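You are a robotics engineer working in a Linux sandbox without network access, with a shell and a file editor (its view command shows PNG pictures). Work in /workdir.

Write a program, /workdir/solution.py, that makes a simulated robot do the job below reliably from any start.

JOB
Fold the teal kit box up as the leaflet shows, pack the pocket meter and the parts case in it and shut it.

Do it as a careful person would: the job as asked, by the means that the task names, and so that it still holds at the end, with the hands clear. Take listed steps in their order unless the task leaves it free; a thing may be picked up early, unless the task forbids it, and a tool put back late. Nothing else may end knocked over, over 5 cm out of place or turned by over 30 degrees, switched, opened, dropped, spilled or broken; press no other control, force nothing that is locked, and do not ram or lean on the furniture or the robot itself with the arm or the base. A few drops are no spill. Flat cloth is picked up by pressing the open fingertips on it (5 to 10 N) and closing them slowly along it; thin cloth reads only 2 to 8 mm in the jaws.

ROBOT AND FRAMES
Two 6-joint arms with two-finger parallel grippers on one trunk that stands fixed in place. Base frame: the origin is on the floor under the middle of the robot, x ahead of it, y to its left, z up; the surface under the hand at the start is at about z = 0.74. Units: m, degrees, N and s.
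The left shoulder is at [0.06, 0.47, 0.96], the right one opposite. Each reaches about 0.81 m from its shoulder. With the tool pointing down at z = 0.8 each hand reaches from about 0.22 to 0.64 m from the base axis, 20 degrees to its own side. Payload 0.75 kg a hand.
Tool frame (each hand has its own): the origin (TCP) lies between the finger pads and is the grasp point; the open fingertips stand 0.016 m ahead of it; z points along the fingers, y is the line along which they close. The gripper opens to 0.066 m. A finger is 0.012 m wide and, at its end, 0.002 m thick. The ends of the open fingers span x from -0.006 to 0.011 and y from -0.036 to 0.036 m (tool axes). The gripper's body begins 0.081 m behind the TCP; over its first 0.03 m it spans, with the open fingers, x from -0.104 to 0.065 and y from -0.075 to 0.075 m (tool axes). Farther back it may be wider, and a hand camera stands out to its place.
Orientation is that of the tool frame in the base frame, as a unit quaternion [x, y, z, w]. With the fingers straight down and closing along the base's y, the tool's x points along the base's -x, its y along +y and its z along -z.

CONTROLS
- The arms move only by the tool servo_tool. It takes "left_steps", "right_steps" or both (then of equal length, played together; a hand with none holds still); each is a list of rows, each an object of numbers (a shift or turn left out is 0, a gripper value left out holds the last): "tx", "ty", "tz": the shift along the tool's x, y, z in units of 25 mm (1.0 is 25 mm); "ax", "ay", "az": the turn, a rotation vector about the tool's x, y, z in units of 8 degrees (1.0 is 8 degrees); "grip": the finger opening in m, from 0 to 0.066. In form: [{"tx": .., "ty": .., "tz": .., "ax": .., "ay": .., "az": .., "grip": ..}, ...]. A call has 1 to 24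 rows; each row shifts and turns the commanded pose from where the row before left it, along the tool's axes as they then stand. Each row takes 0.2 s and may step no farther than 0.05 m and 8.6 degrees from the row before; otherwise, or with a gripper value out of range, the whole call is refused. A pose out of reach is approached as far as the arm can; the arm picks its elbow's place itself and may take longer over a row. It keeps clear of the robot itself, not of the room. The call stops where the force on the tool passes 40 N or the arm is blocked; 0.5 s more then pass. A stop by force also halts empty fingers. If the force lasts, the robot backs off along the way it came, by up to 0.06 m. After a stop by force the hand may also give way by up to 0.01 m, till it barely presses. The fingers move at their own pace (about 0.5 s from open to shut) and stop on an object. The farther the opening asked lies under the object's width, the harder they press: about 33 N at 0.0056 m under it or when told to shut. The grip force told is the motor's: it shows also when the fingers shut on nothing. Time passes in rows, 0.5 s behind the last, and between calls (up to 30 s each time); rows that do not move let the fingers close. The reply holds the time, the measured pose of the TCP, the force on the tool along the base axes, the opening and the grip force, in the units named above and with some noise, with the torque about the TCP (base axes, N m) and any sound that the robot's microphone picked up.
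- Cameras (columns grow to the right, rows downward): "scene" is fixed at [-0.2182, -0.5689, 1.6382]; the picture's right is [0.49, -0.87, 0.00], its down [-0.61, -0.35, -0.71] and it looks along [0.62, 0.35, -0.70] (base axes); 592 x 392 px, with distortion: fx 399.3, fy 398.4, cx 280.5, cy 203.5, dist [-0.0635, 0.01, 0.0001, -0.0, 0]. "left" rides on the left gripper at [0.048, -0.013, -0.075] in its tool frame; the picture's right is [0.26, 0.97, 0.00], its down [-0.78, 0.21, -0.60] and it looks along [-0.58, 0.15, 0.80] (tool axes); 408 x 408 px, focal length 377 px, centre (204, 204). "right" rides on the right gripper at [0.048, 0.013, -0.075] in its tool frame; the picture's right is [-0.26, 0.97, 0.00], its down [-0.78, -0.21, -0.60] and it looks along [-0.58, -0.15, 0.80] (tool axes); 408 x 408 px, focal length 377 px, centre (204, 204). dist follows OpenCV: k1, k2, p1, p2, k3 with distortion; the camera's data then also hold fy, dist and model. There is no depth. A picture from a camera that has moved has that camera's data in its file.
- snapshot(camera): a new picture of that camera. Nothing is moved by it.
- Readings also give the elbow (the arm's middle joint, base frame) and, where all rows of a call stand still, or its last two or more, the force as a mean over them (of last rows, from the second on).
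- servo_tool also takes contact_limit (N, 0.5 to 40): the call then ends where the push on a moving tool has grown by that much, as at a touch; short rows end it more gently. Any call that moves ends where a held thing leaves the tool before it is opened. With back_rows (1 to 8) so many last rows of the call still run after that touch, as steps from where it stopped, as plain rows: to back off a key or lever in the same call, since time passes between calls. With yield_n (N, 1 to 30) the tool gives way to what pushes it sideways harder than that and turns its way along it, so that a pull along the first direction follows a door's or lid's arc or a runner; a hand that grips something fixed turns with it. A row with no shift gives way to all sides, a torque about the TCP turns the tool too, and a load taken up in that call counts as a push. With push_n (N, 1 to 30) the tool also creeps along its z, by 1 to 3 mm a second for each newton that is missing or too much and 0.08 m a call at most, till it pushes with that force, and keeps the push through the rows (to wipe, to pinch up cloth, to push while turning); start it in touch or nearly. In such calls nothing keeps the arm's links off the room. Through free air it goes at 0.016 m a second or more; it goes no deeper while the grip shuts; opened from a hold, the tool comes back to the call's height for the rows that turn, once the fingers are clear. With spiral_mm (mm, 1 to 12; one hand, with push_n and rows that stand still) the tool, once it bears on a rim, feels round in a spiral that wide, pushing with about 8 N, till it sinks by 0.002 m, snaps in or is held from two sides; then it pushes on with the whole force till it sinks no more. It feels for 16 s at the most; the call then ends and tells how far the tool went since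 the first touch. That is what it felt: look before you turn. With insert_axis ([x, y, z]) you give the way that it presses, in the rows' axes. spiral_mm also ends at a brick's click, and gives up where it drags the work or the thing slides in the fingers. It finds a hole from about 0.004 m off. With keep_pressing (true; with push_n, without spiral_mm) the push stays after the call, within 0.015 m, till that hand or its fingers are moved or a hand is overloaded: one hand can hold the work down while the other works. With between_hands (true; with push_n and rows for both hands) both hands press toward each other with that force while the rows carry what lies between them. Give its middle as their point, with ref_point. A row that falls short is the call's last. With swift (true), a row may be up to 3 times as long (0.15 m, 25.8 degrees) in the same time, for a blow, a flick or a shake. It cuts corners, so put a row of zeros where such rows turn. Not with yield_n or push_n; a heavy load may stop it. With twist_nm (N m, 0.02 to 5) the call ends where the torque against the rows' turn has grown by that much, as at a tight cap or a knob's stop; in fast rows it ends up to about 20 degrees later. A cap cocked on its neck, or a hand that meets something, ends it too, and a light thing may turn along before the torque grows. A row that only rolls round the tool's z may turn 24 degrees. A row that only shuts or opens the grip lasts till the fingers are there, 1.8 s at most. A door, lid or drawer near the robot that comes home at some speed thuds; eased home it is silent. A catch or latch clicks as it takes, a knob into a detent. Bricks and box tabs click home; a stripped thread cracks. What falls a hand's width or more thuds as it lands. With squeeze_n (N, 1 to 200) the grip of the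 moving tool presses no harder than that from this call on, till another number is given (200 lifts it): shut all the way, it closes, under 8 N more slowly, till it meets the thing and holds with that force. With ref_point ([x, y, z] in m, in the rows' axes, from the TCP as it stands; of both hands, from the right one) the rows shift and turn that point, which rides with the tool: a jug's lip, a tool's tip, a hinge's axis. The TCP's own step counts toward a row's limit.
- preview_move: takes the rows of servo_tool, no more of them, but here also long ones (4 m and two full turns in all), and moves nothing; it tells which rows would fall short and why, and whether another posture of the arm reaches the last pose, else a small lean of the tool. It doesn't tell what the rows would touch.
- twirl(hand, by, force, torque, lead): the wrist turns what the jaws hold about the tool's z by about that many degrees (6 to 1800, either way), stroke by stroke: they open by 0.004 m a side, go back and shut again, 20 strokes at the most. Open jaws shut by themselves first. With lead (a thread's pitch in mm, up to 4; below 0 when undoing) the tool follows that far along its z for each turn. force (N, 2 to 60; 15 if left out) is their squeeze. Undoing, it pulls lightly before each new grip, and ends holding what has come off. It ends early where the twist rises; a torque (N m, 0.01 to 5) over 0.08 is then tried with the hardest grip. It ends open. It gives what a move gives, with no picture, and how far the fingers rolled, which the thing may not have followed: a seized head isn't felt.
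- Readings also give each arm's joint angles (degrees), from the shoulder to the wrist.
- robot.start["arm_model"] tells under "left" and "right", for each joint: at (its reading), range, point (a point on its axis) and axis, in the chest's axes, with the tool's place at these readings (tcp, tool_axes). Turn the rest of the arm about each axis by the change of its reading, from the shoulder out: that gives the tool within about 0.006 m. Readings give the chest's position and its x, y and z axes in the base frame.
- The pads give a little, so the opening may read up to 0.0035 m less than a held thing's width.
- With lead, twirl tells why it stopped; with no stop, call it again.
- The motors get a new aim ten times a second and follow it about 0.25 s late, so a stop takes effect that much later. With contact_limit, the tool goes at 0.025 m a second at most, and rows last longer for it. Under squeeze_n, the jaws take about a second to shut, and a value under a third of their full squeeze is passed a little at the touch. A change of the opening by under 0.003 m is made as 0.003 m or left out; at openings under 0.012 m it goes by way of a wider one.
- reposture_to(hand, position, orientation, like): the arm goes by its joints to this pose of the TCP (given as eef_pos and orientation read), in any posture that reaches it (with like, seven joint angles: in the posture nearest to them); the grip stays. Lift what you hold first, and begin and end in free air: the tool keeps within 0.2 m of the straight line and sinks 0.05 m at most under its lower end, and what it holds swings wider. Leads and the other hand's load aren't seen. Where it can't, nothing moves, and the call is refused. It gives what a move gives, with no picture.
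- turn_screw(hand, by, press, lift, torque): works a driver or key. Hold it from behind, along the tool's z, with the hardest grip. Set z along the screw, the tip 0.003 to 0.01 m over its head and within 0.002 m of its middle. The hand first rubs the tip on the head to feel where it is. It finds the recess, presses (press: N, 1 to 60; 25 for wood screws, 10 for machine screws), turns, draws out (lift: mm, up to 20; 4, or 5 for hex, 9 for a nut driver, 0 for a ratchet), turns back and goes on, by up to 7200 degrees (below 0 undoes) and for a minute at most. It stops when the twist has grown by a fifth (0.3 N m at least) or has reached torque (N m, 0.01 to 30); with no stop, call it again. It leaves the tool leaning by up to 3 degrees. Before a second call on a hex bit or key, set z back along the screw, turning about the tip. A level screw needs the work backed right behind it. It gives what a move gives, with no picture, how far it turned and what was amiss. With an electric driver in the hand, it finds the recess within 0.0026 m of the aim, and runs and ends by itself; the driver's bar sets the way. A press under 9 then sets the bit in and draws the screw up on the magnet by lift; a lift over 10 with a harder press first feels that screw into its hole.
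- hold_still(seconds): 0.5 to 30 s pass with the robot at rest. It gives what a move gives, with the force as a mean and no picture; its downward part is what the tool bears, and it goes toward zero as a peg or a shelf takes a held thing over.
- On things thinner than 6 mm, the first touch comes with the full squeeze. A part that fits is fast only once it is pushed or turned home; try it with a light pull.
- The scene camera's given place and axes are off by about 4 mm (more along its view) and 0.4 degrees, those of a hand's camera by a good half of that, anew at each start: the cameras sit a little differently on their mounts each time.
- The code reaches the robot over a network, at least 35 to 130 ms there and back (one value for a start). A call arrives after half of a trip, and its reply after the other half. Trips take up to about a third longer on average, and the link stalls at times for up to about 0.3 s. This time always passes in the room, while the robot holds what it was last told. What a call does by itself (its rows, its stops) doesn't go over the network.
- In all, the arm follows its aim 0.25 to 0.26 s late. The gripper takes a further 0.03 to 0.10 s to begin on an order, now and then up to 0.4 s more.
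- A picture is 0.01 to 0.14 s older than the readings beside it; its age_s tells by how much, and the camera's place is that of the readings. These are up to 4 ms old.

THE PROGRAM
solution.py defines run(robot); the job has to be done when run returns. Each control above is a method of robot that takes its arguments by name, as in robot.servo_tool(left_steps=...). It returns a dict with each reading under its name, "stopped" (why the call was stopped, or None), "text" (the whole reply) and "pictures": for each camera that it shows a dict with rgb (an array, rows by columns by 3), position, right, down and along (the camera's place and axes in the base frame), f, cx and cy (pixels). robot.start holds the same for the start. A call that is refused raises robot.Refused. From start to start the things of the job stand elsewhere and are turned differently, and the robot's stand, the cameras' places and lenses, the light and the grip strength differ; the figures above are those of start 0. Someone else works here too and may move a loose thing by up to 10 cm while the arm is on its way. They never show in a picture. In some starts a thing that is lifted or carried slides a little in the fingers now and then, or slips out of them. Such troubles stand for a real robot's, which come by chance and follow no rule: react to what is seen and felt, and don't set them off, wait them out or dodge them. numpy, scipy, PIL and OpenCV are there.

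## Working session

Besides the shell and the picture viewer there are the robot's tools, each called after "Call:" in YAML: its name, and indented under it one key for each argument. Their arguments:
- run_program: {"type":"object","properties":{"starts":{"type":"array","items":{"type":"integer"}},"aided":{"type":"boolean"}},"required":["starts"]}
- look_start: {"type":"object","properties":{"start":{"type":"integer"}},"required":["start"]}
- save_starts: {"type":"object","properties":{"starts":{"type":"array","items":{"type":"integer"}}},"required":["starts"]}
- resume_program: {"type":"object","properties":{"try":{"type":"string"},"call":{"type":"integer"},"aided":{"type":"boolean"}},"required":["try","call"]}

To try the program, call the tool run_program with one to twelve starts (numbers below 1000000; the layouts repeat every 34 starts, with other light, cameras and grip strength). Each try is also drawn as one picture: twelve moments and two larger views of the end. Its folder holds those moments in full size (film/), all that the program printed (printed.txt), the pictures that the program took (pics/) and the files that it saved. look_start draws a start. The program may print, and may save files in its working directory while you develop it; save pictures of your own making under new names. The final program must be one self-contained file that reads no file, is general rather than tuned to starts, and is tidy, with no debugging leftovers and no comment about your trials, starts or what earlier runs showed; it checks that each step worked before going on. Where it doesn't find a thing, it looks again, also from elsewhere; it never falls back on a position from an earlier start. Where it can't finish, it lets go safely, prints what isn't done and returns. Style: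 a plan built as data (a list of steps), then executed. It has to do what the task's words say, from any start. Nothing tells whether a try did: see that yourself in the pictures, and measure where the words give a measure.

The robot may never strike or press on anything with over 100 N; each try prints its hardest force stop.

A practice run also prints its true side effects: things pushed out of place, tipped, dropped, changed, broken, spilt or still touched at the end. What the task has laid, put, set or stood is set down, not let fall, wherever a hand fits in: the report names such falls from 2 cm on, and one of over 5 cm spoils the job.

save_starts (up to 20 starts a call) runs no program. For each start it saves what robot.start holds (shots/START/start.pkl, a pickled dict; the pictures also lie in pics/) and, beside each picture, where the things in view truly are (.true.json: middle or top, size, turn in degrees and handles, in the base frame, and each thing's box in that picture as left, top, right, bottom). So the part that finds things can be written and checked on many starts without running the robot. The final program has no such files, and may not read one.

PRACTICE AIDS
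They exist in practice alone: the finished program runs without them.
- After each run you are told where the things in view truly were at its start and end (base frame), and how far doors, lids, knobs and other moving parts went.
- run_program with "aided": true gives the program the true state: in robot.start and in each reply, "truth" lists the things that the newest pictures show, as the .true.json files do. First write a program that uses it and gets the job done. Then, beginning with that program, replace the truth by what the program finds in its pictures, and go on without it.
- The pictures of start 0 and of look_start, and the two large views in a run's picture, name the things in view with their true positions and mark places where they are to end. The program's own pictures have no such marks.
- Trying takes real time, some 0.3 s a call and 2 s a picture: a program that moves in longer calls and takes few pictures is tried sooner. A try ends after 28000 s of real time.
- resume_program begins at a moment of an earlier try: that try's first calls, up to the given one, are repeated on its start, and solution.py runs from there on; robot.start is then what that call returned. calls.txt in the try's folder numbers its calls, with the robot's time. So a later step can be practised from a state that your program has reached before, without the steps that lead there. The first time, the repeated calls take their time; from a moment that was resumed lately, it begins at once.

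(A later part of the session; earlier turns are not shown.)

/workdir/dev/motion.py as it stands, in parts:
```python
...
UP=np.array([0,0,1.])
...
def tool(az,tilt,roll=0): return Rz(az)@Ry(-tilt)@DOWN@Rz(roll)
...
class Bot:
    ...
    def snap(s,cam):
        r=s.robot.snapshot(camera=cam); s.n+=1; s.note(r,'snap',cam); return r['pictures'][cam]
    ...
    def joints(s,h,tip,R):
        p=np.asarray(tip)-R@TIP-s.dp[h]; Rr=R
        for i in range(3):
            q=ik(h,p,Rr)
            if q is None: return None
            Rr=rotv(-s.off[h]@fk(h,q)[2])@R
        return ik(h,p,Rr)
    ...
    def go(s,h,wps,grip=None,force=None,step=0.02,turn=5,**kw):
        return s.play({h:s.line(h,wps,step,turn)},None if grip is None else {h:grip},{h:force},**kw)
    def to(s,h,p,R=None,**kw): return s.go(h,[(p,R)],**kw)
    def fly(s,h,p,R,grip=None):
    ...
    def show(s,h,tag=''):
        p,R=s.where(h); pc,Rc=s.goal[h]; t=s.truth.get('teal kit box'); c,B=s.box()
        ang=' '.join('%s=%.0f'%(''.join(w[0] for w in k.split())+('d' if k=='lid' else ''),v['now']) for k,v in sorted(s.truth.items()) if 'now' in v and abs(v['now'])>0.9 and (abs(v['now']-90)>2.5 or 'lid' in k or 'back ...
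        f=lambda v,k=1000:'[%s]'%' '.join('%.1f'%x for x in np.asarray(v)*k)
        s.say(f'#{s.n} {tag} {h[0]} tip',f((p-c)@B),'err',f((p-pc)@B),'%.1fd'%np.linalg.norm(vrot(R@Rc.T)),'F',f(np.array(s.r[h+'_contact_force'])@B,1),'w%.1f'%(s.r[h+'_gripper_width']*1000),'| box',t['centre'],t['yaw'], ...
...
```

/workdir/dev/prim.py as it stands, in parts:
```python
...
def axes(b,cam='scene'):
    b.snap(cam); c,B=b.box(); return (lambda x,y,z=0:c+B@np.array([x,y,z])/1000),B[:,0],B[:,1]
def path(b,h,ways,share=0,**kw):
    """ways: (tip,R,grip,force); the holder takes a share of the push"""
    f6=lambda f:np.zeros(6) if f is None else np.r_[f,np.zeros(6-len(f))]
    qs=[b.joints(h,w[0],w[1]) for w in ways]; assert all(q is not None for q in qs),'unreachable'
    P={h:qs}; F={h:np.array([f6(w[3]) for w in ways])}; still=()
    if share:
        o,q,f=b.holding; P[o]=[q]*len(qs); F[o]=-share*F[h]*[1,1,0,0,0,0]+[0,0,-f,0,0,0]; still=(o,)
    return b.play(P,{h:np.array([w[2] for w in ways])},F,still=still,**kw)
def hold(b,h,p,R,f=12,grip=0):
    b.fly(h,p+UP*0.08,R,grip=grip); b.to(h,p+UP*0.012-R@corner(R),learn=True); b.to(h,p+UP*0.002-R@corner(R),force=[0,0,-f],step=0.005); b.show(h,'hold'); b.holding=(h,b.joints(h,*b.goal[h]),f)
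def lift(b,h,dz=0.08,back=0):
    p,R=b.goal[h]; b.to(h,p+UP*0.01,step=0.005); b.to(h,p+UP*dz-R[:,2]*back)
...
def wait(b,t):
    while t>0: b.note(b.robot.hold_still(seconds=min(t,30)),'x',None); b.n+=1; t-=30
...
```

```bash
cd /workdir; cat dev/prim.py; cat dev/exp.py
```

```text
def leanframe(u,lean):
    z=unit(-UP+lean); return [frame(z,s*u) for s in (1,-1)]
def pick(b,h,p,Rs):
    qs=[b.joints(h,p,R) for R in Rs]
    return Rs[min((abs(q[5]),i) for i,q in enumerate(qs) if q is not None)[1]]
def corner(R): return np.array([-0.005*np.sign(R[2,0])*min(1,abs(R[2,0])*8),0,0])
def axes(b,cam='scene'):
    b.snap(cam); c,B=b.box(); return (lambda x,y,z=0:c+B@np.array([x,y,z])/1000),B[:,0],B[:,1]
def path(b,h,ways,share=0,**kw):
    """ways: (tip,R,grip,force); the holder takes a share of the push"""
    f6=lambda f:np.zeros(6) if f is None else np.r_[f,np.zeros(6-len(f))]
    qs=[b.joints(h,w[0],w[1]) for w in ways]; assert all(q is not None for q in qs),'unreachable'
    P={h:qs}; F={h:np.array([f6(w[3]) for w in ways])}; still=()
    if share:
        o,q,f=b.holding; P[o]=[q]*len(qs); F[o]=-share*F[h]*[1,1,0,0,0,0]+[0,0,-f,0,0,0]; still=(o,)
    return b.play(P,{h:np.array([w[2] for w in ways])},F,still=still,**kw)
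def hold(b,h,p,R,f=12,grip=0):
    b.fly(h,p+UP*0.08,R,grip=grip); b.to(h,p+UP*0.012-R@corner(R),learn=True); b.to(h,p+UP*0.002-R@corner(R),force=[0,0,-f],step=0.005); b.show(h,'hold'); b.holding=(h,b.joints(h,*b.goal[h]),f)
def lift(b,h,dz=0.08,back=0):
    p,R=b.goal[h]; b.to(h,p+UP*0.01,step=0.005); b.to(h,p+UP*dz-R[:,2]*back)
def drag(b,goal,yaw=0,f=6,yl=0.11):
    c,B=b.box(); y0=np.degrees(np.arctan2(B[1,0],B[0,0])); spots={'left':np.array([0,yl,0.003]),'right':np.array([0,-0.2,0.003])}; Rs={}
    for h,s in spots.items():
        Rs[h]=tool(-60 if h=='left' else 60,15,0); hold(b,h,c+B@s-UP*0.003,Rs[h],f,0.066 )
    n=int(max(np.linalg.norm(goal-c)+abs(yaw-y0)*0.004,0.01)/0.006)
    P={}; F={}
    for h,s in spots.items():
        pts=[c+(goal-c)*t+Rz(y0+(yaw-y0)*t)@s for t in np.linspace(0,1,n+1)]
        P[h]=[b.joints(h,p-Rs[h]@corner(Rs[h]),Rs[h]) for p in pts[1:]]; F[h]=[*(unit(pts[-1]-pts[0])*0.4*f-UP*f)]
    b.play(P,None,F); b.show('left','dragged'); b.show('right','dragged')
    for h in spots: lift(b,h)

def home(b,h):
    s=1 if h=='left' else -1
    b.fly(h,np.array([0.32,s*0.30,0.88]),tool(-s*45,10,0),grip=0.066)

def edge(H,u,L,a):
    ax=np.cross(u,UP); e=rot(ax,a)@u; n=rot(ax,a)@-UP
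    return H+UP*0.0015+e*L/1000+n*0.0015,e,n
def ear(b,h,s,f,top=160,r=42,t=25):
    c,B=b.box(); W=lambda v:c+B@np.asarray(v,float)/1000
    th0=b.truth['left side' if s>0 else 'right side']['now']
    R=tool(-55*f,15,0)
    def at(ph,back=6,k=1):
        th=np.radians(th0+8*k*np.cos(np.radians(max(ph,0)))); ph=np.radians(ph)
        e=np.array([s*np.cos(th),0,np.sin(th)]); m=np.array([-s*np.sin(th),0,np.cos(th)]); y=np.array([0,f,0])
        d=y*np.cos(ph)+m*np.sin(ph); n=m*np.cos(ph)-y*np.sin(ph)
        return W(np.array([s*86.5,f*83.3,1.5])+e*t+d*r-n*back),R,0.0,B@n*3*k
    p0=at(0,28,0)[0]; p0[2]=0.764
    b.fly(h,p0+UP*0.06,R,grip=0); b.to(h,p0,learn=True); b.show(h,'beside')
    for part in np.array_split(np.arange(0,top+1,10),3):
        path(b,h,[at(a,np.interp(a,[0,90,150],[12,8,5])) for a in part],share=0.4); b.show(h,'ear %d'%part[-1])
    path(b,h,[at(a,6,k) for a,k in ((top-15,.6),(top-35,.3),(top-55,0))],share=0.4)
    p=b.goal[h][0].copy(); p[2]=0.83; b.to(h,p); b.show(h,'up')

def front(b,h='left'):
    W,X,Y=axes(b)
    prise(b,h,W(0,86.5),Y,102.6,{'front wall':1.8,'wall top':.9,'inner wall':.8},push=3.5,first=35)
    W,X,Y=axes(b)
    U=lambda a:np.array([np.cos(np.radians(a)),np.sin(np.radians(a))])
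    P=lambda al,T,d:np.array([86.5,1.5])+49.2*U(al)+6.7*U(al+T/2)+d*U(al+T)+2.5*U(al+T-90)
    R0=pick(b,h,W(0,150,50),[rot(X,-45)@R for R in leanframe(Y,0)]); R0=rot(X,45)@R0
    def way(p,tilt,w,f=(0,0)):
        m=p+U(-tilt)*w/2; R=rot(X,-tilt)@R0
        return W(0,m[0],m[1]),R,w/1000,Y*f[0]+UP*f[1]
    t,R,w,_=way(np.array([205,3]),45,0)
    b.fly(h,t+UP*0.04,R,grip=0); b.to(h,t,learn=True); b.show(h,'beside')
    ways=[way(np.array([y,2.5]),45,0) for y in (198,191,184)]+[way(np.array([180,5]),45,0)]
    for al in np.arange(10,91,5):
        p=P(al,al/4.5,np.interp(al,[10,90],[36,32])); ways.append(way(p,45,np.clip((p[1]-20)*0.9,0,49),U(al+90)*2))
    path(b,h,ways,share=0.4); b.show(h,'upright')
    path(b,h,[way(P(90,T,np.interp(T,[20,90],[32,28])),45,49,U(180+T)*4.5) for T in np.arange(25,91,5)],share=0.4); b.show(h,'level'); b.snap('scene'); b.snap(h)
    ways=[]
    for T in np.arange(95,141,5):
        p=P(90,T,np.interp(T,[95,140],[28,40])); Q=np.array([88.,np.interp(T,[95,140],[22,24])])
        ways.append(way(p,np.degrees(np.arctan2(p[1]-Q[1],Q[0]-p[0])),np.linalg.norm(p-Q)-2,U(180+T)*4+[-4,0]))
    path(b,h,ways,share=0.4); b.show(h,'rolled %d'%T); b.snap('scene'); b.snap(h)
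    path(b,h,[way(np.array([88-w,z]),0,w,(0,-1)) for w,z in ((41,22),(41,17),(40,12),(38,8),(36,5),(34,4.5))],share=0.4); b.show(h,'down'); b.snap('scene'); b.snap(h)
    path(b,h,[way(np.array([88-w,4.5]),0,w)[:2]+(g/1000,None) for w,g in ((30,27),(26,21),(22,15),(18,10),(14,5),(10,1),(10,1),(10,1))],share=0.4); b.show(h,'pinched'); b.snap('scene'); b.snap(h)
    t,R,w,f=way(np.array([78,4.5]),0,10)
    path(b,h,[(t,R,0.03,None)]*3); b.show(h,'open'); lift(b,h,0.07); b.snap('scene'); b.show(h,'up')

def wait(b,t):
    while t>0: b.note(b.robot.hold_still(seconds=min(t,30)),'x',None); b.n+=1; t-=30
def margin(b,h,poses,w=0.03):
    o='left' if h=='right' else 'right'; other=spheres(o,b.q(o),b.grip[o]); m=1
    for p,R in poses:
        q=b.joints(h,p,R)
        if q is None: return -1
        S=spheres(h,q,w); m=min(m,gap(S,other)-0.01,plate(S),(165-abs(q[5]))/1000)
    return m
def carry(b,h,name,goal,yaw,z=0.0):
    b.snap('scene'); t=b.truth[name]; c=np.array(t['centre']); c[2]=t['foot_top_z'][0]
    u=Rz(t['yaw'])[:,0]; R=pick(b,h,c,leanframe(u,0*u))
    b.fly(h,c+UP*0.07,R,grip=0.066); b.to(h,c+UP*0.004,learn=True); b.show(h,'at '+name)
    path(b,h,[(c+UP*0.004,R,0.046,None)]*4); b.show(h,'gripped')
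    b.to(h,c+UP*0.08); g=np.array([*goal,0.74+z]); R=pick(b,h,g,leanframe(Rz(yaw)[:,0],0*u))
    b.fly(h,g+UP*0.08,R); b.to(h,g+UP*0.01,learn=True); b.to(h,g+UP*0.003,step=0.004); b.show(h,'down')
    path(b,h,[(g+UP*0.003,R,0.066,None)]*3); b.to(h,g+UP*0.08)
def swing(b,h,H,u,L,top,lean=np.zeros(3),ramp=7,w=0.05,share=0.45,dwell=(),th0=15):
    ax=np.cross(u,UP); R=pick(b,h,H,[rot(ax,-ramp)@R for R in leanframe(u,lean)]); down=rot(ax,-ramp)@-UP
    off=lambda w:-rot(ax,-ramp)@u*w/2-R@corner(R)
    def arc(a,f=1):
        Ed,e,n=edge(H,u,L,a)
        p=Ed+down*0.012 if a<90-ramp else Ed-e*0.011
        p[2]=max(p[2],H[2]+0.003); ww=np.interp(a,[50,120,150],[w,0.022,0.004])
        return p+off(ww),R,ww,rot(ax,max(a,np.interp(a,[0,90],[80,90])))@UP*np.interp(a,[10,30,60,125,150,175],[2,3,3,3,10,16])*f
    b.to(h,H+u*(L+7)/1000+off(w)+UP*0.003,R,step=0.008,grip=w,learn=True)
    path(b,h,[arc(a) for a in np.linspace(th0,top,int((top-th0)/6)+2)],share=share); b.show(h,'swept')
    back=[arc(a,f) for a,f in zip(np.linspace(top-12,top*0.5+5,7),(.6,.3,0,0,0,0,0))]
    for k,t in enumerate(dwell):
        if k: path(b,h,[arc(a) for a in np.linspace(top*0.5+5,top,7)],share=share)
        wait(b,t); b.show(h,'dwelt %d'%t)
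        if k<len(dwell)-1: path(b,h,back,share=share); b.show(h,'rest')
    path(b,h,back,share=share); lift(b,h,0.05); b.show(h,'done')

def ear3(b,h,s,f,top=152,r=38,dwell=0,a0=-10,z0=25):
    c,B=b.box(); W=lambda x,y,z:c+B@np.array([s*x,f*y,z])/1000; X,Y=B[:,0],B[:,1]
    def at(ph,R0,z=z0):
        sn,cs=np.sin(np.radians(ph)),np.cos(np.radians(ph))
        return W(87.5-r*sn,83.3+r*cs,z),Rz(s*f*ph)@R0
    def score(R0):
        ps=[at(a,R0) for a in range(a0,top+1,5)]; qs=[b.joints(h,*p) for p in ps]
        if any(q is None for q in qs) or np.abs(np.diff([q[5] for q in qs])).max()>90: return -1
        b.say('  roll',qs[0][5].round(),qs[-1][5].round(),'elbow',min(q[2] for q in qs).round())
        return margin(b,h,ps)
    R0=max(leanframe(X,0*Y),key=score)
    t,R=at(a0,R0)
    b.fly(h,t+UP*0.05,R,grip=0.04); b.to(h,t,learn=True); b.show(h,'astride')
    path(b,h,[(t,R,0.0,None)]*4); b.show(h,'gripped')
    for part in np.array_split(np.linspace(a0,top,(top-a0)//7+2)[1:],2):
        path(b,h,[(*at(a,R0),0.0,Rz(s*f*a)@X*-s*1.5) for a in part]); b.show(h,'ear %d'%part[-1])
    wait(b,dwell); b.show(h,'dwelt')
    path(b,h,[(*at(a,R0),0.0,None) for a in np.linspace(top,95,(top-95)//7+2)[1:]]); b.show(h,'back')
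    path(b,h,[(*at(95,R0,z),0.03,None) for z in (z0,z0,z0,35,50,65,80)]); b.snap('scene'); b.show(h,'up')

def prise(b,h,H,u,L,names,ramp=9,push=5.5,first=40,w=0.05,share=0.6,lean=np.zeros(3),tries=3,need=9):
    ax=np.cross(u,UP); R=pick(b,h,H,[rot(ax,-ramp)@R for R in leanframe(u,lean)])
    off=-rot(ax,-ramp)@u*w/2-R@corner(R)
    pt=R.T@-off; E=H+u*L/1000+off; V=130/L
    b.fly(h,E+u*0.007+UP*0.04,R,grip=w)
    for k in range(tries):
        b.to(h,E+u*0.007+UP*0.005,step=0.012,learn=True)
        path(b,h,[(E+u*0.007+UP*z/1000,R,w,[*(-UP*2),*pt]) for z in (2,0,-2,-3)],share=share)
        p,Q=b.where(h); z0=(p+Q@pt)[2]-H[2]
        path(b,h,[(E+u*o/1000+UP*(z0-0.0005),R,w,[*(-UP*1.5-u*f),*pt]) for o,f in ((7,0),(5,.5),(3,1),(1,2),(-1,3),(-2,4),(-2,5))],share=share); b.show(h,'touch %.1f'%(z0*1000))
        P=b.where(h)[0]; H1=P-off-u*L/1000; ways=[]
        for a in np.linspace(0,first,15):
            p,e,n=edge(H1-UP*0.003,u,L,a); f=np.interp(a,[0,14],[0,V])
            ways.append((p+off,R,w,[*(-e*push-n*f),*pt]))
        path(b,h,ways,share=share); b.show(h,'lifted')
        p=ways[-1][0]
        path(b,h,[(p+u*0.006,R,w,None),(E+u*0.008+UP*(p-E)[2],R,w,None),(E+u*0.01+UP*0.025,R,w,None)],share=share); b.show(h,'off')
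        if sum(b.truth[n]['now']*k for n,k in names.items())>need: return True
    raise SystemExit
def lidpose(W,X,Y,bw,l=0,f=0,d=15,x=0):
    D=lambda a:np.array([-np.cos(np.radians(a)),np.sin(np.radians(a))])
    p=np.array([-86.5,1.5])+49.1*D(bw)+163.1*D(bw+l)+d*D(bw+l+f); z=-D(bw+l+f); n=D(bw+l+f+90)
    return W(x,*p),Y*z[0]+UP*z[1],Y*n[0]+UP*n[1]
def wingpose(W,X,Y,s,bw,ph,r=25,back=42,l=0,lean=0):
    p,z,n=lidpose(W,X,Y,bw,l,0,-back,s*82); d=s*X*np.cos(np.radians(ph))+n*np.sin(np.radians(ph))
    return p+d*r/1000,z*np.cos(np.radians(lean))-d*np.sin(np.radians(lean)),np.cross(z,d)
def best(b,h,poses):
    def cost(s):
        qs=[b.joints(h,p,frame(z,s*n)) for p,z,n in poses]
        return 999 if any(q is None for q in qs) or np.abs(np.diff([q[5] for q in qs])).max()>90 else max(abs(q[5]) for q in qs)
    s=min((1,-1),key=cost); return [(p,frame(z,s*n)) for p,z,n in poses]
def twist(b,h,poses,k,dwell,tag,w=0.05,out=0.05):
    P=best(b,h,poses); t,R=P[0]
    b.fly(h,t-R[:,2]*out,R,grip=w); b.to(h,t,learn=True); b.show(h,tag+' astride')
    path(b,h,[(t,R,0.0,None)]*4); b.show(h,'gripped')
    path(b,h,[(*p,0.0,None) for p in P[1:k]]); b.show(h,'turned')
    wait(b,dwell); b.show(h,'dwelt')
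    path(b,h,[(*p,0.0,None) for p in P[k:]]); t,R=P[-1]
    path(b,h,[(t-R[:,2]*z,R,0.03,None) for z in (0,0,0,.01,.025,.04,.055)]); b.snap('scene'); b.show(h,'out')

def scoop(b,h,W,X,Y,a1=22,w=0.04):
    """lower finger under the flap, then up until the hand lies along the lid"""
    D=lambda a:np.array([-np.cos(np.radians(a)),np.sin(np.radians(a))]); out=[]
    for r,a,el in ((266,0,45),(257,0,45),(248,0,45),(240,0,45),(240,3,42),(238,7,38),(235,12,33),(231,17,28),(227,a1,a1+3)):
        n=D(el+90); p=np.array([-86.5,2.0])+r*D(a)+n*w*500; z=-D(el)
        out.append((W(0,*p),Y*z[0]+UP*z[1],Y*n[0]+UP*n[1]))
    return out

def put(b,h,name,g,u):
    b.snap('scene'); t=b.truth[name]; c=np.array(t['centre']); c[2]=t['foot_top_z'][0]
    v=Rz(t['yaw'])[:,0]; R=pick(b,h,c,leanframe(v,0*v))
    b.fly(h,c+UP*0.07,R,grip=0.066); b.to(h,c+UP*0.004,learn=True); b.show(h,'at '+name)
    path(b,h,[(c+UP*0.004,R,0.046,None)]*4); b.show(h,'gripped')
    b.to(h,c+UP*0.13); R=pick(b,h,g,leanframe(u,0*u))
    b.fly(h,g+UP*0.12,R); b.to(h,g+UP*0.01,learn=True); b.to(h,g+UP*0.003,step=0.004); b.show(h,'down')
    path(b,h,[(g+UP*0.003,R,0.058,None)]*3); b.to(h,g+UP*0.12)
def body(b):
    h='right'; b.holding=('left',b.joints('left',*b.goal['left']),12)
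    for s in (1,-1):
        W,X,Y=axes(b); a,l=b.truth['back wall']['now'],b.truth['lid']['now']
        up=np.linspace(0,152,22); down=np.linspace(152,95,8)[1:]
        twist(b,h,[wingpose(W,X,Y,s,a,p,30,37,l,20) for p in np.r_[up,down]],len(up),15,'wing',out=0.07)
    W,X,Y=axes(b); a0=b.truth['back wall']['now']+b.truth['lid']['now']*.8
    up=[(a0+(5-a0)*min(1,1.3*t),0,138*t) for t in np.linspace(0,1,24)]; down=[(5+25*t,0,138-53*t) for t in np.linspace(0,1,9)[1:]]
    twist(b,h,[lidpose(W,X,Y,*a) for a in up+down],len(up),10,'flap',w=0.066)
    b.snap(h); lift(b,'left',0.12); home(b,'right'); W,X,Y=axes(b)
    put(b,'left','pocket meter',W(0,28,3),Y); home(b,'left')
    put(b,'right','parts case',W(0,-39,3),Y); b.snap('right'); axes(b); b.show('right')
```

```bash
cd /workdir; ls runs/052_start0 runs/052_start0/pics | head -80; tail -30 runs/052_start0/out.txt | cut -c1-220; ./mont -c 2 -s 1.5 052_start0 'pics/*29*.png'
```

```text
runs/052_start0:
calls.txt
film
film.png
log.pkl
out.txt
pics
printed.txt
solution.py

runs/052_start0/pics:
283_scene.json
283_scene.png
284_scene.json
284_scene.png
294_scene.json
294_scene.png
295_scene.json
295_scene.png
304_scene.json
304_scene.png
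305_scene.json
305_scene.png
313_scene.json
313_scene.png
314_right.json
314_right.png
318_scene.json
318_scene.png
319_scene.json
319_scene.png
331_scene.json
331_scene.png
341_right.json
341_right.png
342_scene.json
342_scene.png
#242 wing astride r tip [111.2 -222.3 109.0] err [-0.8 0.9 -0.2] 0.2d F [4.1 -0.1 5.1] w49.9 | box [0.373, -0.002, 0.741] -179.0 0 bw=28 ld=15
#243 gripped r tip [110.4 -221.0 109.1] err [-1.6 2.2 -0.1] 0.2d F [-12.9 0.0 -0.1] w2.0 | box [0.373, -0.002, 0.741] -179.0 0 bw=28 ld=14
#244 turned r tip [49.9 -211.7 117.1] err [-1.9 3.0 -2.5] 1.6d F [14.7 8.8 -7.4] w2.3 | box [0.373, -0.002, 0.741] -178.0 0 bw=26 llw=148 ld=13 lf=-14
#245 dwelt r tip [52.1 -211.1 117.8] err [-3.5 1.7 -1.8] 1.3d F [6.2 6.4 -7.4] w2.3 | box [0.373, -0.003, 0.742] -179.0 0 bw=28 llw=148 ld=10 lf=-13
#248 out r tip [74.5 -229.3 180.2] err [0.8 -0.3 0.3] 0.3d F [-2.3 0.7 -9.4] w29.6 | box [0.373, -0.003, 0.741] -178.0 0 bw=27 llw=88 ld=14 lf=-1
#251 wing astride r tip [-110.7 -224.8 105.2] err [1.3 1.3 -0.6] 0.3d F [-9.0 -4.9 6.2] w49.9 | box [0.373, -0.003, 0.741] -178.0 0 bw=27 llw=88 ld=14 lf=-1
#252 gripped r tip [-110.1 -224.4 105.8] err [1.9 1.6 0.0] 0.4d F [7.7 5.0 0.2] w2.0 | box [0.373, -0.003, 0.741] -178.0 0 bw=25 llw=88 ld=13 lf=-1
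#253 turned r tip [-66.3 -219.7 114.2] err [-5.0 -2.9 -2.3] 3.3d F [-18.1 -8.5 3.5] w2.7 | box [0.375, -0.002, 0.741] -177.0 0 bw=24 llw=88 ld=14 lf=-17 rlw=144
#254 dwelt r tip [-65.6 -221.2 114.9] err [-2.1 -2.6 -1.5] 1.8d F [-6.9 -4.9 3.9] w3.1 | box [0.377, 0.0, 0.741] -177.0 0 bw=27 llw=88 ld=10 lf=-16 rlw=145
#257 out r tip [-81.8 -234.3 176.0] err [-1.0 1.2 -0.4] 0.2d F [-0.4 0.0 -10.2] w29.6 | box [0.376, -0.001, 0.741] -178.0 0 bw=29 llw=88 ld=11 lf=-6 rlw=87
#260 flap astride r tip [-0.1 -267.1 141.0] err [-0.1 -0.9 0.5] 0.1d F [4.8 -1.6 6.0] w65.9 | box [0.376, -0.001, 0.741] -178.0 0 bw=29 llw=88 ld=11 lf=-6 rlw=87
#261 gripped r tip [-0.2 -266.2 139.9] err [-0.2 -0.0 -0.7] 0.4d F [1.5 -1.2 -0.4] w2.0 | box [0.376, -0.001, 0.741] -178.0 0 bw=28 llw=88 ld=11 lf=-6 rlw=87
#262 turned r tip [2.9 -280.8 29.9] err [1.9 4.2 0.9] 1.2d F [-9.6 -7.0 6.2] w2.0 | box [0.375, -0.002, 0.741] -178.0 0 llw=88 ld=4 lf=-6 rlw=87
#263 dwelt r tip [3.1 -280.6 29.6] err [2.1 4.4 0.6] 1.1d F [-5.1 -3.8 4.8] w2.0 | box [0.375, -0.002, 0.741] -178.0 0 llw=88 ld=4 lf=-6 rlw=87
#266 out r tip [1.7 -240.2 171.0] err [0.7 -0.5 0.0] 0.7d F [-0.7 -1.2 -8.7] w29.6 | box [0.375, -0.002, 0.741] -178.0 0 bw=8 llw=88 ld=12 lf=-6 rlw=87
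#275 at pocket meter l tip [158.8 365.2 5.0] err [-0.1 0.5 1.0] 0.2d F [4.1 -0.9 4.7] w65.9 | box [0.375, -0.002, 0.741] -178.0 0 bw=8 llw=88 ld=12 lf=82 rlw=87
#276 gripped l tip [158.6 365.4 4.2] err [-0.2 0.7 0.2] 0.2d F [-0.8 0.6 -1.9] w51.1 | box [0.375, -0.002, 0.741] -178.0 0 bw=8 llw=88 ld=12 lf=82 rlw=87
#280 down l tip [-0.3 26.6 5.9] err [-0.3 -1.4 -0.1] 0.3d F [-1.0 1.2 5.3] w51.1 | box [0.375, -0.002, 0.741] -178.0 0 bw=8 llw=88 ld=12 lf=82 rlw=87
#286 at parts case r tip [188.3 -288.7 5.3] err [0.3 0.0 1.3] 0.5d F [5.0 1.7 3.6] w65.9 | box [0.375, -0.001, 0.741] -178.0 0 bw=8 llw=88 ld=12 lf=82 rlw=87
#287 gripped r tip [187.0 -288.5 2.4] err [-1.1 0.3 -1.6] 0.3d F [3.4 0.9 0.8] w49.1 | box [0.375, -0.001, 0.741] -178.0 0 bw=8 llw=88 ld=12 lf=82 rlw=87
#291 down r tip [-0.5 -41.5 4.6] err [-0.5 -1.5 -1.4] 0.3d F [-6.2 -8.1 5.1] w49.1 | box [0.375, -0.001, 0.741] -178.0 0 bw=8 llw=88 ld=12 lf=82 rlw=87
#295  r tip [0.3 -39.1 122.8] err [0.3 0.9 -0.2] 0.2d F [-1.0 -1.8 -8.0] w58.1 | box [0.375, -0.001, 0.741] -178.0 0 bw=8 llw=88 ld=12 lf=82 rlw=87
2 (588, 1776, 3)
```

```bash
cd /workdir; cat dev/fit0.py dev/fit1.py dev/maps.py dev/ortho.py dev/kp3.py
```

```text
exec(open('/workdir/dev/base0.py').read())
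from scipy.ndimage import map_coordinates
from scipy.optimize import least_squares
# half outline (X>=0), from the front to the back, mm
HALF=[(0,191),(32,191),(32,194),(66,194),(66,191),(83,191),(83,143),None,(89,143),(123,143),(134.5,131),(135,83),(135,-83),(134.5,-124),(123,-136),(89,-136),None,(84,-139),(98,-143),(114,-156),(125,-174),(128,-186),(128,-272),(84,-295),None,(78,-301),(66,-337),(0,-337)]
SLOT=[(31,76.5),(67,76.5),(67,81),(31,81),(31,76.5)]
def segs():
    out=[]
    for pts,sg in ((HALF,1),(SLOT,-1)):
        for a,b in zip(pts[:-1],pts[1:]):
            if a is None or b is None: continue
            for m in (1,-1):
                A=np.array([a[0]*m,a[1]])/1000;Bp=np.array([b[0]*m,b[1]])/1000
                d=unit(Bp-A); n=np.array([-d[1],d[0]])*m
                out.append((A,Bp,n))
    return out
def samples(step=0.004):
    P=[];N=[]
    for A,Bp,n in segs():
        L=np.linalg.norm(Bp-A)
        if L<0.006: continue
        for t in np.linspace(0.002/L,1-0.002/L,max(2,int(L/step))):
            P.append([*(A+(Bp-A)*t),0.003]);N.append([*n,0])
    return np.array(P),np.array(N)
def camR(cam):
    M=np.array([cam['right'],cam['down'],cam['along']]).T
    return Rot.from_matrix(M).as_matrix()
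def proj(cam,pos,R,P):
    Q=(P-pos)@R
    return np.stack([cam['f']*Q[:,0]/Q[:,2]+cam['cx']-.5,cam['f']*Q[:,1]/Q[:,2]+cam['cy']-.5],1),Q[:,2]
def fitcam(cam,c,B,x0=None):
    rgb=cam['rgb'].astype('f4'); T=cv2.GaussianBlur(rgb[...,1]-rgb[...,0],(0,0),0.7); V=rgb.mean(2)
    dark=cv2.morphologyEx(((V<75)&(T<25)).astype('u1'),cv2.MORPH_OPEN,np.ones((7,7))); dark=cv2.dilate(dark,np.ones((9,9)))
    P,N=samples(); P=c+P@B.T; N=N@B.T
    pos0=np.array(cam['position']);R0=camR(cam); x=np.zeros(6) if x0 is None else x0
    def cp(x): return pos0+x[:3],Rot.from_rotvec(x[3:]).as_matrix()@R0
    for w in [40,30,20,12,8,5,4,3,3]:
        uv,z=proj(cam,*cp(x),P); n=proj(cam,*cp(x),P+N*0.001)[0]-uv
        t=proj(cam,*cp(x),P+np.cross(N,[0,0,1])*0.001)[0]-uv; t/=np.linalg.norm(t,axis=1)[:,None]
        n=n-t*(n*t).sum(1)[:,None]; n/=np.linalg.norm(n,axis=1)[:,None]
        s=np.arange(-w,w+.1,0.5); Q=uv[:,None]+n[:,None]*s[None,:,None]
        prof=map_coordinates(T,[Q[...,1],Q[...,0]],order=1,cval=np.nan)
        g=np.nan_to_num(prof[:,:-2]-prof[:,2:]); k=np.clip(g.argmax(1),1,g.shape[1]-2); i=np.arange(len(k))
        a,b_,c_=g[i,k-1],g[i,k],g[i,k+1]; d=s[k+1]+0.5*np.clip(0.5*(a-c_)/np.minimum(a-2*b_+c_,-1e-6),-1,1)
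        E=uv+n*d[:,None]
        ok=(z>0.02)&(b_>10)&(map_coordinates(dark,[E[:,1],E[:,0]],order=0,cval=1)==0)
        f=lambda x: np.r_[((proj(cam,*cp(x),P[ok])[0]-E[ok])*n[ok]).sum(1),x[:3]/0.01,x[3:]/0.1]
        r=least_squares(f,x,loss='cauchy',f_scale=w/5); x=r.x
    return x,cp(x),ok.sum(),np.median(abs(r.fun))
if __name__=='__main__':
    log=pickle.load(open('runs/004_start0/log.pkl','rb'))
    c=np.array([0.4136,-0.004,0.74]);B=Rz(-10.9)
    acc=[];res=[]
    for e in [e for e in log if e['kind']=='snap'][:15]:
        h=e['arg'];cam=e['r']['pictures'][h]
        x,(pos,R),n,md=fitcam(cam,c,B)
        p,Rt=pose(e['read'],h); dR=Rot.from_rotvec(x[3:]).as_matrix()
        ptrue=pos+dR@(p-cam['position'])
        print(h,n,round(md,2),'dtcp',np.round((ptrue-p)*1000,1),'rot',np.round(np.degrees(x[3:]),1),'rot tool',np.round(np.degrees(x[3:])@Rt,1),e['read'][h+'_joint angles'])
        xs,ys=np.meshgrid(np.arange(-0.36,0.22,0.0003333),np.arange(0.15,-0.15,-0.0003333))
        P=c+ys[...,None]*B[:,0]+xs[...,None]*B[:,1]+[0,0,0.003]
        uv,z=proj(cam,pos,R,P.reshape(-1,3)); uv=uv.reshape(*xs.shape,2).astype('f4')
        o=cv2.remap(cam['rgb'][...,::-1],uv[...,0],uv[...,1],cv2.INTER_CUBIC).astype('f4')
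        dark=cv2.dilate(cv2.morphologyEx(((o.mean(2)<75)&(o[...,1]-o[...,2]<25)).astype('u1'),cv2.MORPH_OPEN,np.ones((25,25))),np.ones((15,15)))
        w=((1-dark)*(o.sum(2)>0)/z.reshape(xs.shape)**4).astype('f4')
        acc=[o*w[...,None],w] if not acc else [acc[0]+o*w[...,None],acc[1]+w]
    o=(acc[0]/(acc[1][...,None]+1e-9)); o=np.clip((o-100)*1.8+128,0,255).astype('u1')
    for A,Bp,n in segs():
        if A[0]>=0 and Bp[0]>=0: cv2.line(o,(int((A[1]+.36)*3000),int((.15-A[0])*3000)),(int((Bp[1]+.36)*3000),int((.15-Bp[0])*3000)),(0,0,255),1)
    cv2.imwrite('view/a.png',o)
src=open('/workdir/dev/fit0.py').read().split("if __name__")[0]
exec(src)
HALF=[(0,191),(32,191),(32,194),(65,194),(65,191),(81,191),(84.5,143),None,(90,143),(125,143),(133.5,124),(135,83),(135,-83),(133.5,-118),(124,-136),(91,-136),None,(86,-140),(106,-153),(121,-171),(128,-192),(128,-273),(87,-289),None,(82,-300),(69,-338),(0,-338)]
SLOT=[(30,77.5),(67,77.5),(67,82),(30,82),(30,77.5)]
CRE=[((86.5,-83),(86.5,83)),((0,86.5),(85,86.5)),((0,-86.5),(85,-86.5)),((0,-135.6),(80,-135.6)),((0,-298.7),(80,-298.7)),((82,-145),(82,-290)),((92,83.3),(132,83.3)),((92,-83.3),(132,-83.3))]
V0=np.array([v for v in HALF+SLOT[:-1] if v is not None],float)/1000
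idx=[];k=0
for v in HALF: idx.append(None if v is None else k); k+=v is not None
pairs=[(a,b) for a,b in zip(idx[:-1],idx[1:]) if a is not None and b is not None]+[(k+i,k+(i+1)%4) for i in range(4)]
S=[]
for a,b in pairs:
    L=np.linalg.norm(V0[a]-V0[b])
    if L<0.006: continue
    for t in np.linspace(0.002/L,1-0.002/L,max(2,int(L/0.003))):
        for m in (1,-1): S.append((a,b,t,m))
S=np.array(S);ia,ib=S[:,0].astype(int),S[:,1].astype(int)
CP=[];CN=[]
for a,b in CRE:
    a=np.array(a)/1000;b=np.array(b)/1000;d=unit(b-a)
    for t in np.linspace(0.05,.95,int(np.linalg.norm(b-a)/0.005)):
        for m in (1,-1):
            p=a+(b-a)*t;CP.append([p[0]*m,p[1],0.003]);CN.append([-d[1]*m,d[0],0])
CP=np.array(CP);CN=np.array(CN)
def pts(V):
    P=V[ia]+(V[ib]-V[ia])*S[:,2:3]; d=V[ib]-V[ia]; d/=np.linalg.norm(d,axis=1)[:,None]
    P=np.c_[P[:,0]*S[:,3],P[:,1],np.full(len(P),0.003)];N=np.c_[-d[:,1]*S[:,3],d[:,0],0*d[:,0]]
    return np.r_[P,CP],np.r_[N,CN]
isC=np.r_[np.zeros(len(S),bool),np.ones(len(CP),bool)]
log=pickle.load(open('runs/004_start0/log.pkl','rb'))
c=np.array([0.4136,-0.004,0.74]);B=Rz(-10.9)
ents=[e for e in log if e['kind']=='snap'][:15]
cams=[e['r']['pictures'][e['arg']] for e in ents]
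X=np.array([[0,0,0,*np.radians([-1,1.5,-3] if e['arg']=='left' else [2.5,-1,-2.6])] for e in ents]); 
for i,(e,cam) in enumerate(zip(ents,cams)):
    p,_=pose(e['read'],e['arg']); X[i,:3]=np.cross(X[i,3:],cam['position']-p)
R0=[camR(k) for k in cams]
def cp(i,x): return cams[i]['position']+x[:3],Rot.from_rotvec(x[3:]).as_matrix()@R0[i]
def match(i,x,V,w):
    cam=cams[i];rgb=cam['rgb'].astype('f4'); T=cv2.GaussianBlur(rgb[...,1]-rgb[...,0],(0,0),0.7); Vv=rgb.mean(2)
    dark=cv2.dilate(cv2.morphologyEx(((Vv<75)&(T<25)).astype('u1'),cv2.MORPH_OPEN,np.ones((7,7))),np.ones((9,9)))
    P,N=pts(V);P=c+P@B.T;N=N@B.T
    uv,z=proj(cam,*cp(i,x),P); n=proj(cam,*cp(i,x),P+N*0.001)[0]-uv
    t=proj(cam,*cp(i,x),P+np.cross(N,[0,0,1])*0.001)[0]-uv; t/=np.linalg.norm(t,axis=1)[:,None]
    n=n-t*(n*t).sum(1)[:,None]; n/=np.linalg.norm(n,axis=1)[:,None]
    s=np.arange(-w,w+.1,0.5); Q=uv[:,None]+n[:,None]*s[None,:,None]
    prof=map_coordinates(T,[Q[...,1],Q[...,0]],order=1,cval=np.nan)
    g=np.nan_to_num(prof[:,:-2]-prof[:,2:])
    G=cv2.GaussianBlur(rgb[...,1],(0,0),1.5)
    f=lambda o:np.mean([map_coordinates(G,[(Q+n[:,None]*o+t[:,None]*a)[...,1],(Q+n[:,None]*o+t[:,None]*a)[...,0]],order=1,cval=np.nan) for a in(-4,0,4)],0)
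    rid=np.nan_to_num(np.minimum(f(6),f(-6))*0+0.5*(f(6)+f(-6))-f(0))[:,1:-1]*3
    g=np.where(isC[:,None],rid,g)
    k=np.clip(g.argmax(1),1,g.shape[1]-2); j=np.arange(len(k))
    a,b_,c_=g[j,k-1],g[j,k],g[j,k+1]; d=s[k+1]+0.5*np.clip(0.5*(a-c_)/np.minimum(a-2*b_+c_,-1e-6),-1,1)
    E=uv+n*d[:,None]
    ok=(z>0.02)&(b_>10)&(map_coordinates(dark,[E[:,1],E[:,0]],order=0,cval=1)==0)&(abs(d)<w-1)
    return ok,E[ok],n[ok]
V=V0.copy()
def res(i,x,V,M):
    ok,E,n=M;P=c+pts(V)[0][ok]@B.T
    return np.r_[((proj(cams[i],*cp(i,x),P)[0]-E)*n).sum(1)*np.where(isC[ok],0.5,1),x[:3]/0.02,x[3:]/0.1]
for w in [20,15,10,8,6,5]:
    for i in range(15):
        M=match(i,X[i],V,w); X[i]=least_squares(lambda x:res(i,x,V,M),X[i],loss='cauchy',f_scale=w/5).x
for w in [6,5,4,4,3]:
    Ms=[match(i,X[i],V,w) for i in range(15)]
    def f(u):
        Vv=u[90:].reshape(-1,2)
        return np.concatenate([res(i,u[i*6:i*6+6],Vv,Ms[i]) for i in range(15)]+[(Vv-V0).ravel()/0.003])
    r=least_squares(f,np.r_[X.ravel(),V.ravel()],loss='cauchy',f_scale=w/6,max_nfev=8); X=r.x[:90].reshape(15,6);V=r.x[90:].reshape(-1,2)
    print(w,np.median(abs(r.fun)))
print([tuple(map(float,v)) for v in np.round(V*1000,1)])
acc=[]
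for i,e in enumerate(ents):
        h=e['arg'];cam=cams[i];x=X[i];pos,R=cp(i,x)
        p,Rt=pose(e['read'],h); dR=Rot.from_rotvec(x[3:]).as_matrix()
        ptrue=pos+dR@(p-cam['position'])
        print(h,Ms[i][0].sum(),'dtcp',np.round((ptrue-p)*1000,1),'rot',np.round(np.degrees(x[3:]),1),'rot tool',np.round(np.degrees(x[3:])@Rt,1),e['read'][h+'_joint angles'])
        xs,ys=np.meshgrid(np.arange(-0.36,0.22,0.0003333),np.arange(0.15,-0.15,-0.0003333))
        P=c+ys[...,None]*B[:,0]+xs[...,None]*B[:,1]+[0,0,0.003]
        uv,z=proj(cam,pos,R,P.reshape(-1,3)); uv=uv.reshape(*xs.shape,2).astype('f4')
        o=cv2.remap(cam['rgb'][...,::-1],uv[...,0],uv[...,1],cv2.INTER_CUBIC).astype('f4')
        dark=cv2.dilate(cv2.morphologyEx(((o.mean(2)<75)&(o[...,1]-o[...,2]<25)).astype('u1'),cv2.MORPH_OPEN,np.ones((25,25))),np.ones((15,15)))
        w=((1-dark)*(o.sum(2)>0)/z.reshape(xs.shape)**4).astype('f4')
        acc=[o*w[...,None],w] if not acc else [acc[0]+o*w[...,None],acc[1]+w]
o=(acc[0]/(acc[1][...,None]+1e-9)); o=np.clip((o-100)*1.5+110,0,255).astype('u1')
for a,b in pairs: cv2.line(o,(int((V[a][1]+.36)*3000),int((.15-V[a][0])*3000)),(int((V[b][1]+.36)*3000),int((.15-V[b][0])*3000)),(0,0,255),1)
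cv2.imwrite('view/a.png',o)
pickle.dump((X,V),open('dev/fit1.pkl','wb'))
import json,cv2,numpy as np
def R(d):
    c,s=np.cos(np.radians(d)),np.sin(np.radians(d)); return np.array([[c,-s],[s,c]])
half=[(0,189),(81,189),(88,136),(123.5,142.8),(135,124),(135,-121),(123.5,-139.7),(86,-140),(122.9,-187),(122.9,-275.7),(77,-298.7),(65.3,-339.1),(0,-339.1)]
out=np.array(half+[(-x,y) for x,y in half[::-1]])/1000
tiles=[]
for k in range(20):
    T={}
    for cam in ('scene','left','right'):
        for t in json.load(open(f'shots/{k}/pics/000_{cam}.true.json'))['things']: T[t['name']]=t
    im=np.full((260,330,3),255,np.uint8); P=lambda p:np.int32(np.c_[165-np.asarray(p)[:,1]*280,260-(np.asarray(p)[:,0]-0.05)*300])
    cv2.polylines(im,[P([[0.23,-1],[0.23,1]])],0,(0,0,0)); cv2.polylines(im,[P([[0.0,0],[1,0]])],0,(220,220,220))
    for x in (0.4,0.5,0.6): cv2.polylines(im,[P([[x,-1],[x,1]])],0,(220,220,220))
    for n,t in T.items():
        if n=='teal kit box':
            cv2.polylines(im,[P(out@R(t['yaw']-180).T+t['centre'][:2])],1,(140,140,0),2); b=t
        elif 'kit box' not in n and 'size' in t and 'centre' in t:
            s=np.array(t['size'][:2])/2; cv2.polylines(im,[P((np.array([[1,1],[1,-1],[-1,-1],[-1,1]])*s)@R(t['yaw']).T+t['centre'][:2])],1,{'pocket meter':(0,180,220),'parts case':(180,0,160),'box leaflet':(0,0,200)}.get(n,(100,100,100)),1)
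    l=T.get('box leaflet',{}); print(k,b['centre'][:2],b['yaw']-180 if b['yaw']>0 else b['yaw']+180,l.get('centre'),l.get('yaw'),l.get('size'))
    cv2.putText(im,str(k),(4,16),0,0.6,(0,0,0),1); tiles.append(im)
cv2.imwrite('view/b.png',np.vstack([np.hstack(tiles[i:i+4]) for i in range(0,20,4)]))
import pickle,cv2,numpy as np,sys
tiles=[]
for k in range(20):
    p=pickle.load(open(f'shots/{k}/start.pkl','rb'))['pictures']['scene']
    ys,xs=np.meshgrid(np.linspace(0.55,-0.55,330),np.linspace(0.85,0.13,216))
    P=np.stack([xs,ys,np.full_like(xs,0.74)],-1)-p['position']
    u=P@np.array(p['right'])/(P@np.array(p['along'])); v=P@np.array(p['down'])/(P@np.array(p['along'])); r=u*u+v*v; d=p.get('dist',[0,0]); s=1+d[0]*r+d[1]*r*r
    im=cv2.remap(np.ascontiguousarray(p['rgb'][...,::-1]),np.float32(u*s*p['f']+p['cx']),np.float32(v*s*p.get('fy',p['f'])+p['cy']),cv2.INTER_LINEAR)
    for x in (0.23,0.55): y=int((0.85-x)*300); im[y,::4]=(0,0,255)
    cv2.putText(im,str(k),(4,16),0,0.6,(0,255,255),2); tiles.append(im)
cv2.imwrite('view/b.png',np.vstack([np.hstack(tiles[i:i+4]) for i in range(0,20,4)]))
import pickle,glob,sys,numpy as np
exec(open('dev/motion.py').read().split('class Bot')[0])
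h=sys.argv[2]; lo,hi=int(sys.argv[3]),int(sys.argv[4]); last=None
f=lambda v:' '.join('%6.2f'%x for x in v)
for e in pickle.load(open(glob.glob(f'runs/{sys.argv[1]}*/log.pkl')[0],'rb')):
    if e['kind']!='servo' or e['r']['stopped'] or not lo<=e['n']<=hi: continue
    r=e['r']; q=ik(h,*pose(r,h)); c=ik(h,*e['cmd'][h]); p,R,ax,o=fk(h,q); g=gravity(h,q)
    J=np.cross(ax,p+R@TIP-o)
    print(e['n'],'c-q-sag',f(c-q-SAG*g),'|dq',f(q-last if last is not None else q*0),'|F',r[h+'_contact_force'],r[h+'_torque']); last=q
print('q',f(q),'sag',f(SAG*g)); print('per 10N down',f(J@[0,0,-10]/KP)); print('per 10N x',f(J@[10,0,0]/KP)); print('per 10N y',f(J@[0,10,0]/KP))
```

```bash
cd /workdir; ./mont -c 2 -s 1.5 052_start0 'pics/34[12]*.png'
```

```text
2 (612, 1776, 3)
```

View /workdir/view/a.png

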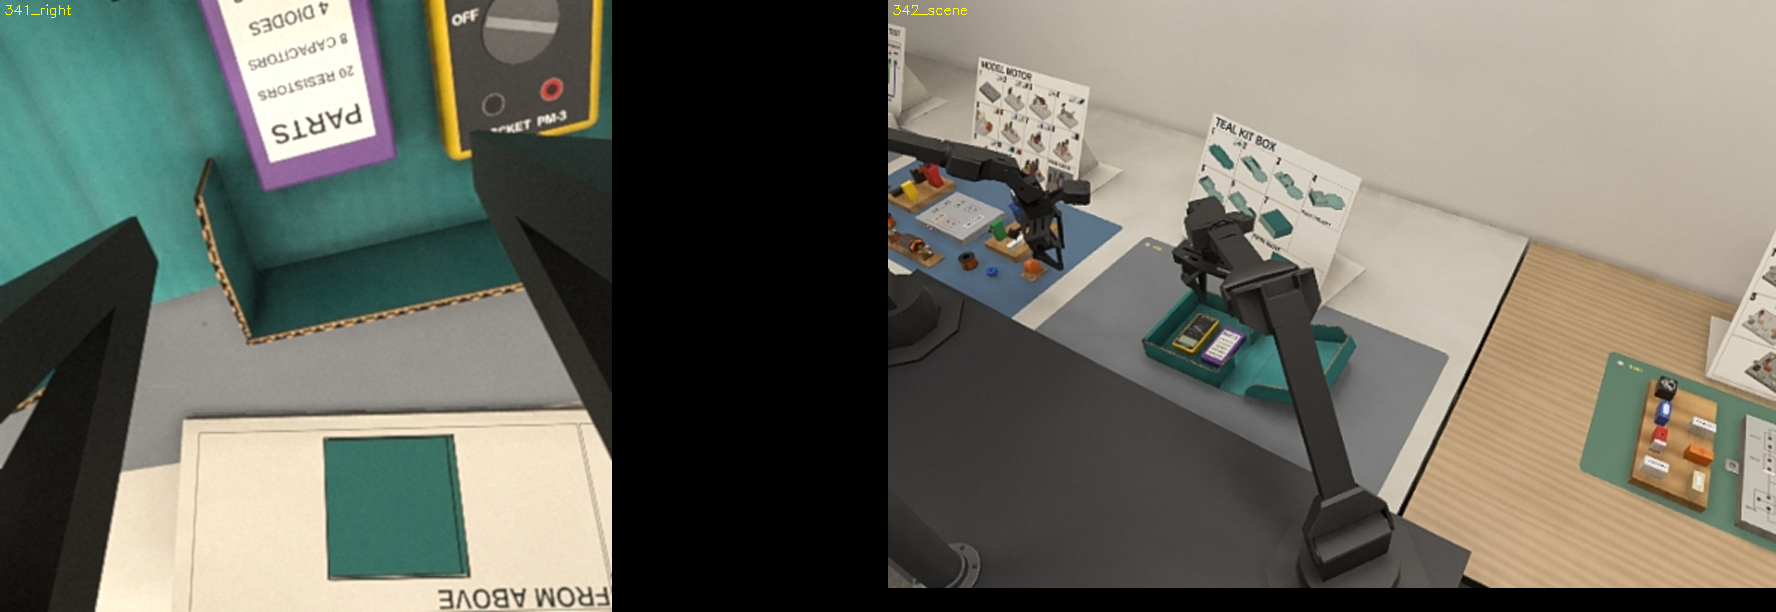

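```bash
cd /workdir; cat > dev/exp.py <<'E'
def shut(b):
    W,X,Y=axes(b); D=lambda a:np.array([-np.cos(np.radians(a)),np.sin(np.radians(a))]); V=lambda v:Y*v[0]+UP*v[1]
    bw0,l0=b.truth['back wall']['now'],b.truth['lid']['now']
    yaw=np.degrees(np.arctan2(X[1],X[0]))
    R=tool(yaw+85,45,0)
    def at(bw,l,s,f=0,g=2,t=0):
        p=np.array([-86.5,1.5])+49.1*D(bw)+s*D(bw+l)+(g+5*abs(np.cos(np.radians(bw+l-45))))*D(bw+l-90)
        return W(0,*p),R,0.0,V(D(bw+l+90))*f+Y*t
    b.fly('right',W(0,-330,130),R,grip=0)
    hold(b,'left',W(0,83,52),tool(yaw-90,30,0),14)
    b.to('right',W(0,-310,25)); b.to('right',W(0,-275,22)); b.show('right','under')
    def sweep(keys,n,tag):
        keys=np.array(keys,float); ts=np.linspace(0,len(keys)-1,n+1)[1:]
        path(b,'right',[at(*[np.interp(t,range(len(keys)),k) for k in keys.T]) for t in ts],share=0.3); b.snap('scene'); b.show('right',tag); b.show('left')
    sweep([(bw0,l0,152,0,15),(bw0+8,l0+4,152,1,8),(36,22,152,1,2),(58,33,150,1,2)],20,'upright')
    sweep([(58,33,150,1),(75,30,100,1.5),(90,25,50,3)],12,'back wall')
    sweep([(90,25,50,3),(90,45,55,4)],6,'45')
    sweep([(90,45,55,4),(90,60,70,3,),],5,'60')
    sweep([(90,60,70,3),(90,72,90,3,),],5,'72')
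    sweep([(90,72,90,3),(90,82,100,4,),],5,'82')
    b.snap('left'); b.go('left',[(W(0,84,58),None),(W(0,120,100),None)]); b.snap('scene'); b.show('right','left off')
    b.holding=('left',b.joints('left',*b.goal['left']),0)
    sweep([(90,82,100,4),(90,91,120,7,),],5,'90')
    b.snap('left'); wait(b,10); lift(b,'right',0.1); b.snap('scene'); b.show('right','free'); wait(b,10); b.snap('scene'); b.snap('left'); b.show('right','free')
def body(b): shut(b)
E
./res 052 295; ./mk
```

```text
/workdir/runs/052_start0 661.6 snap
```

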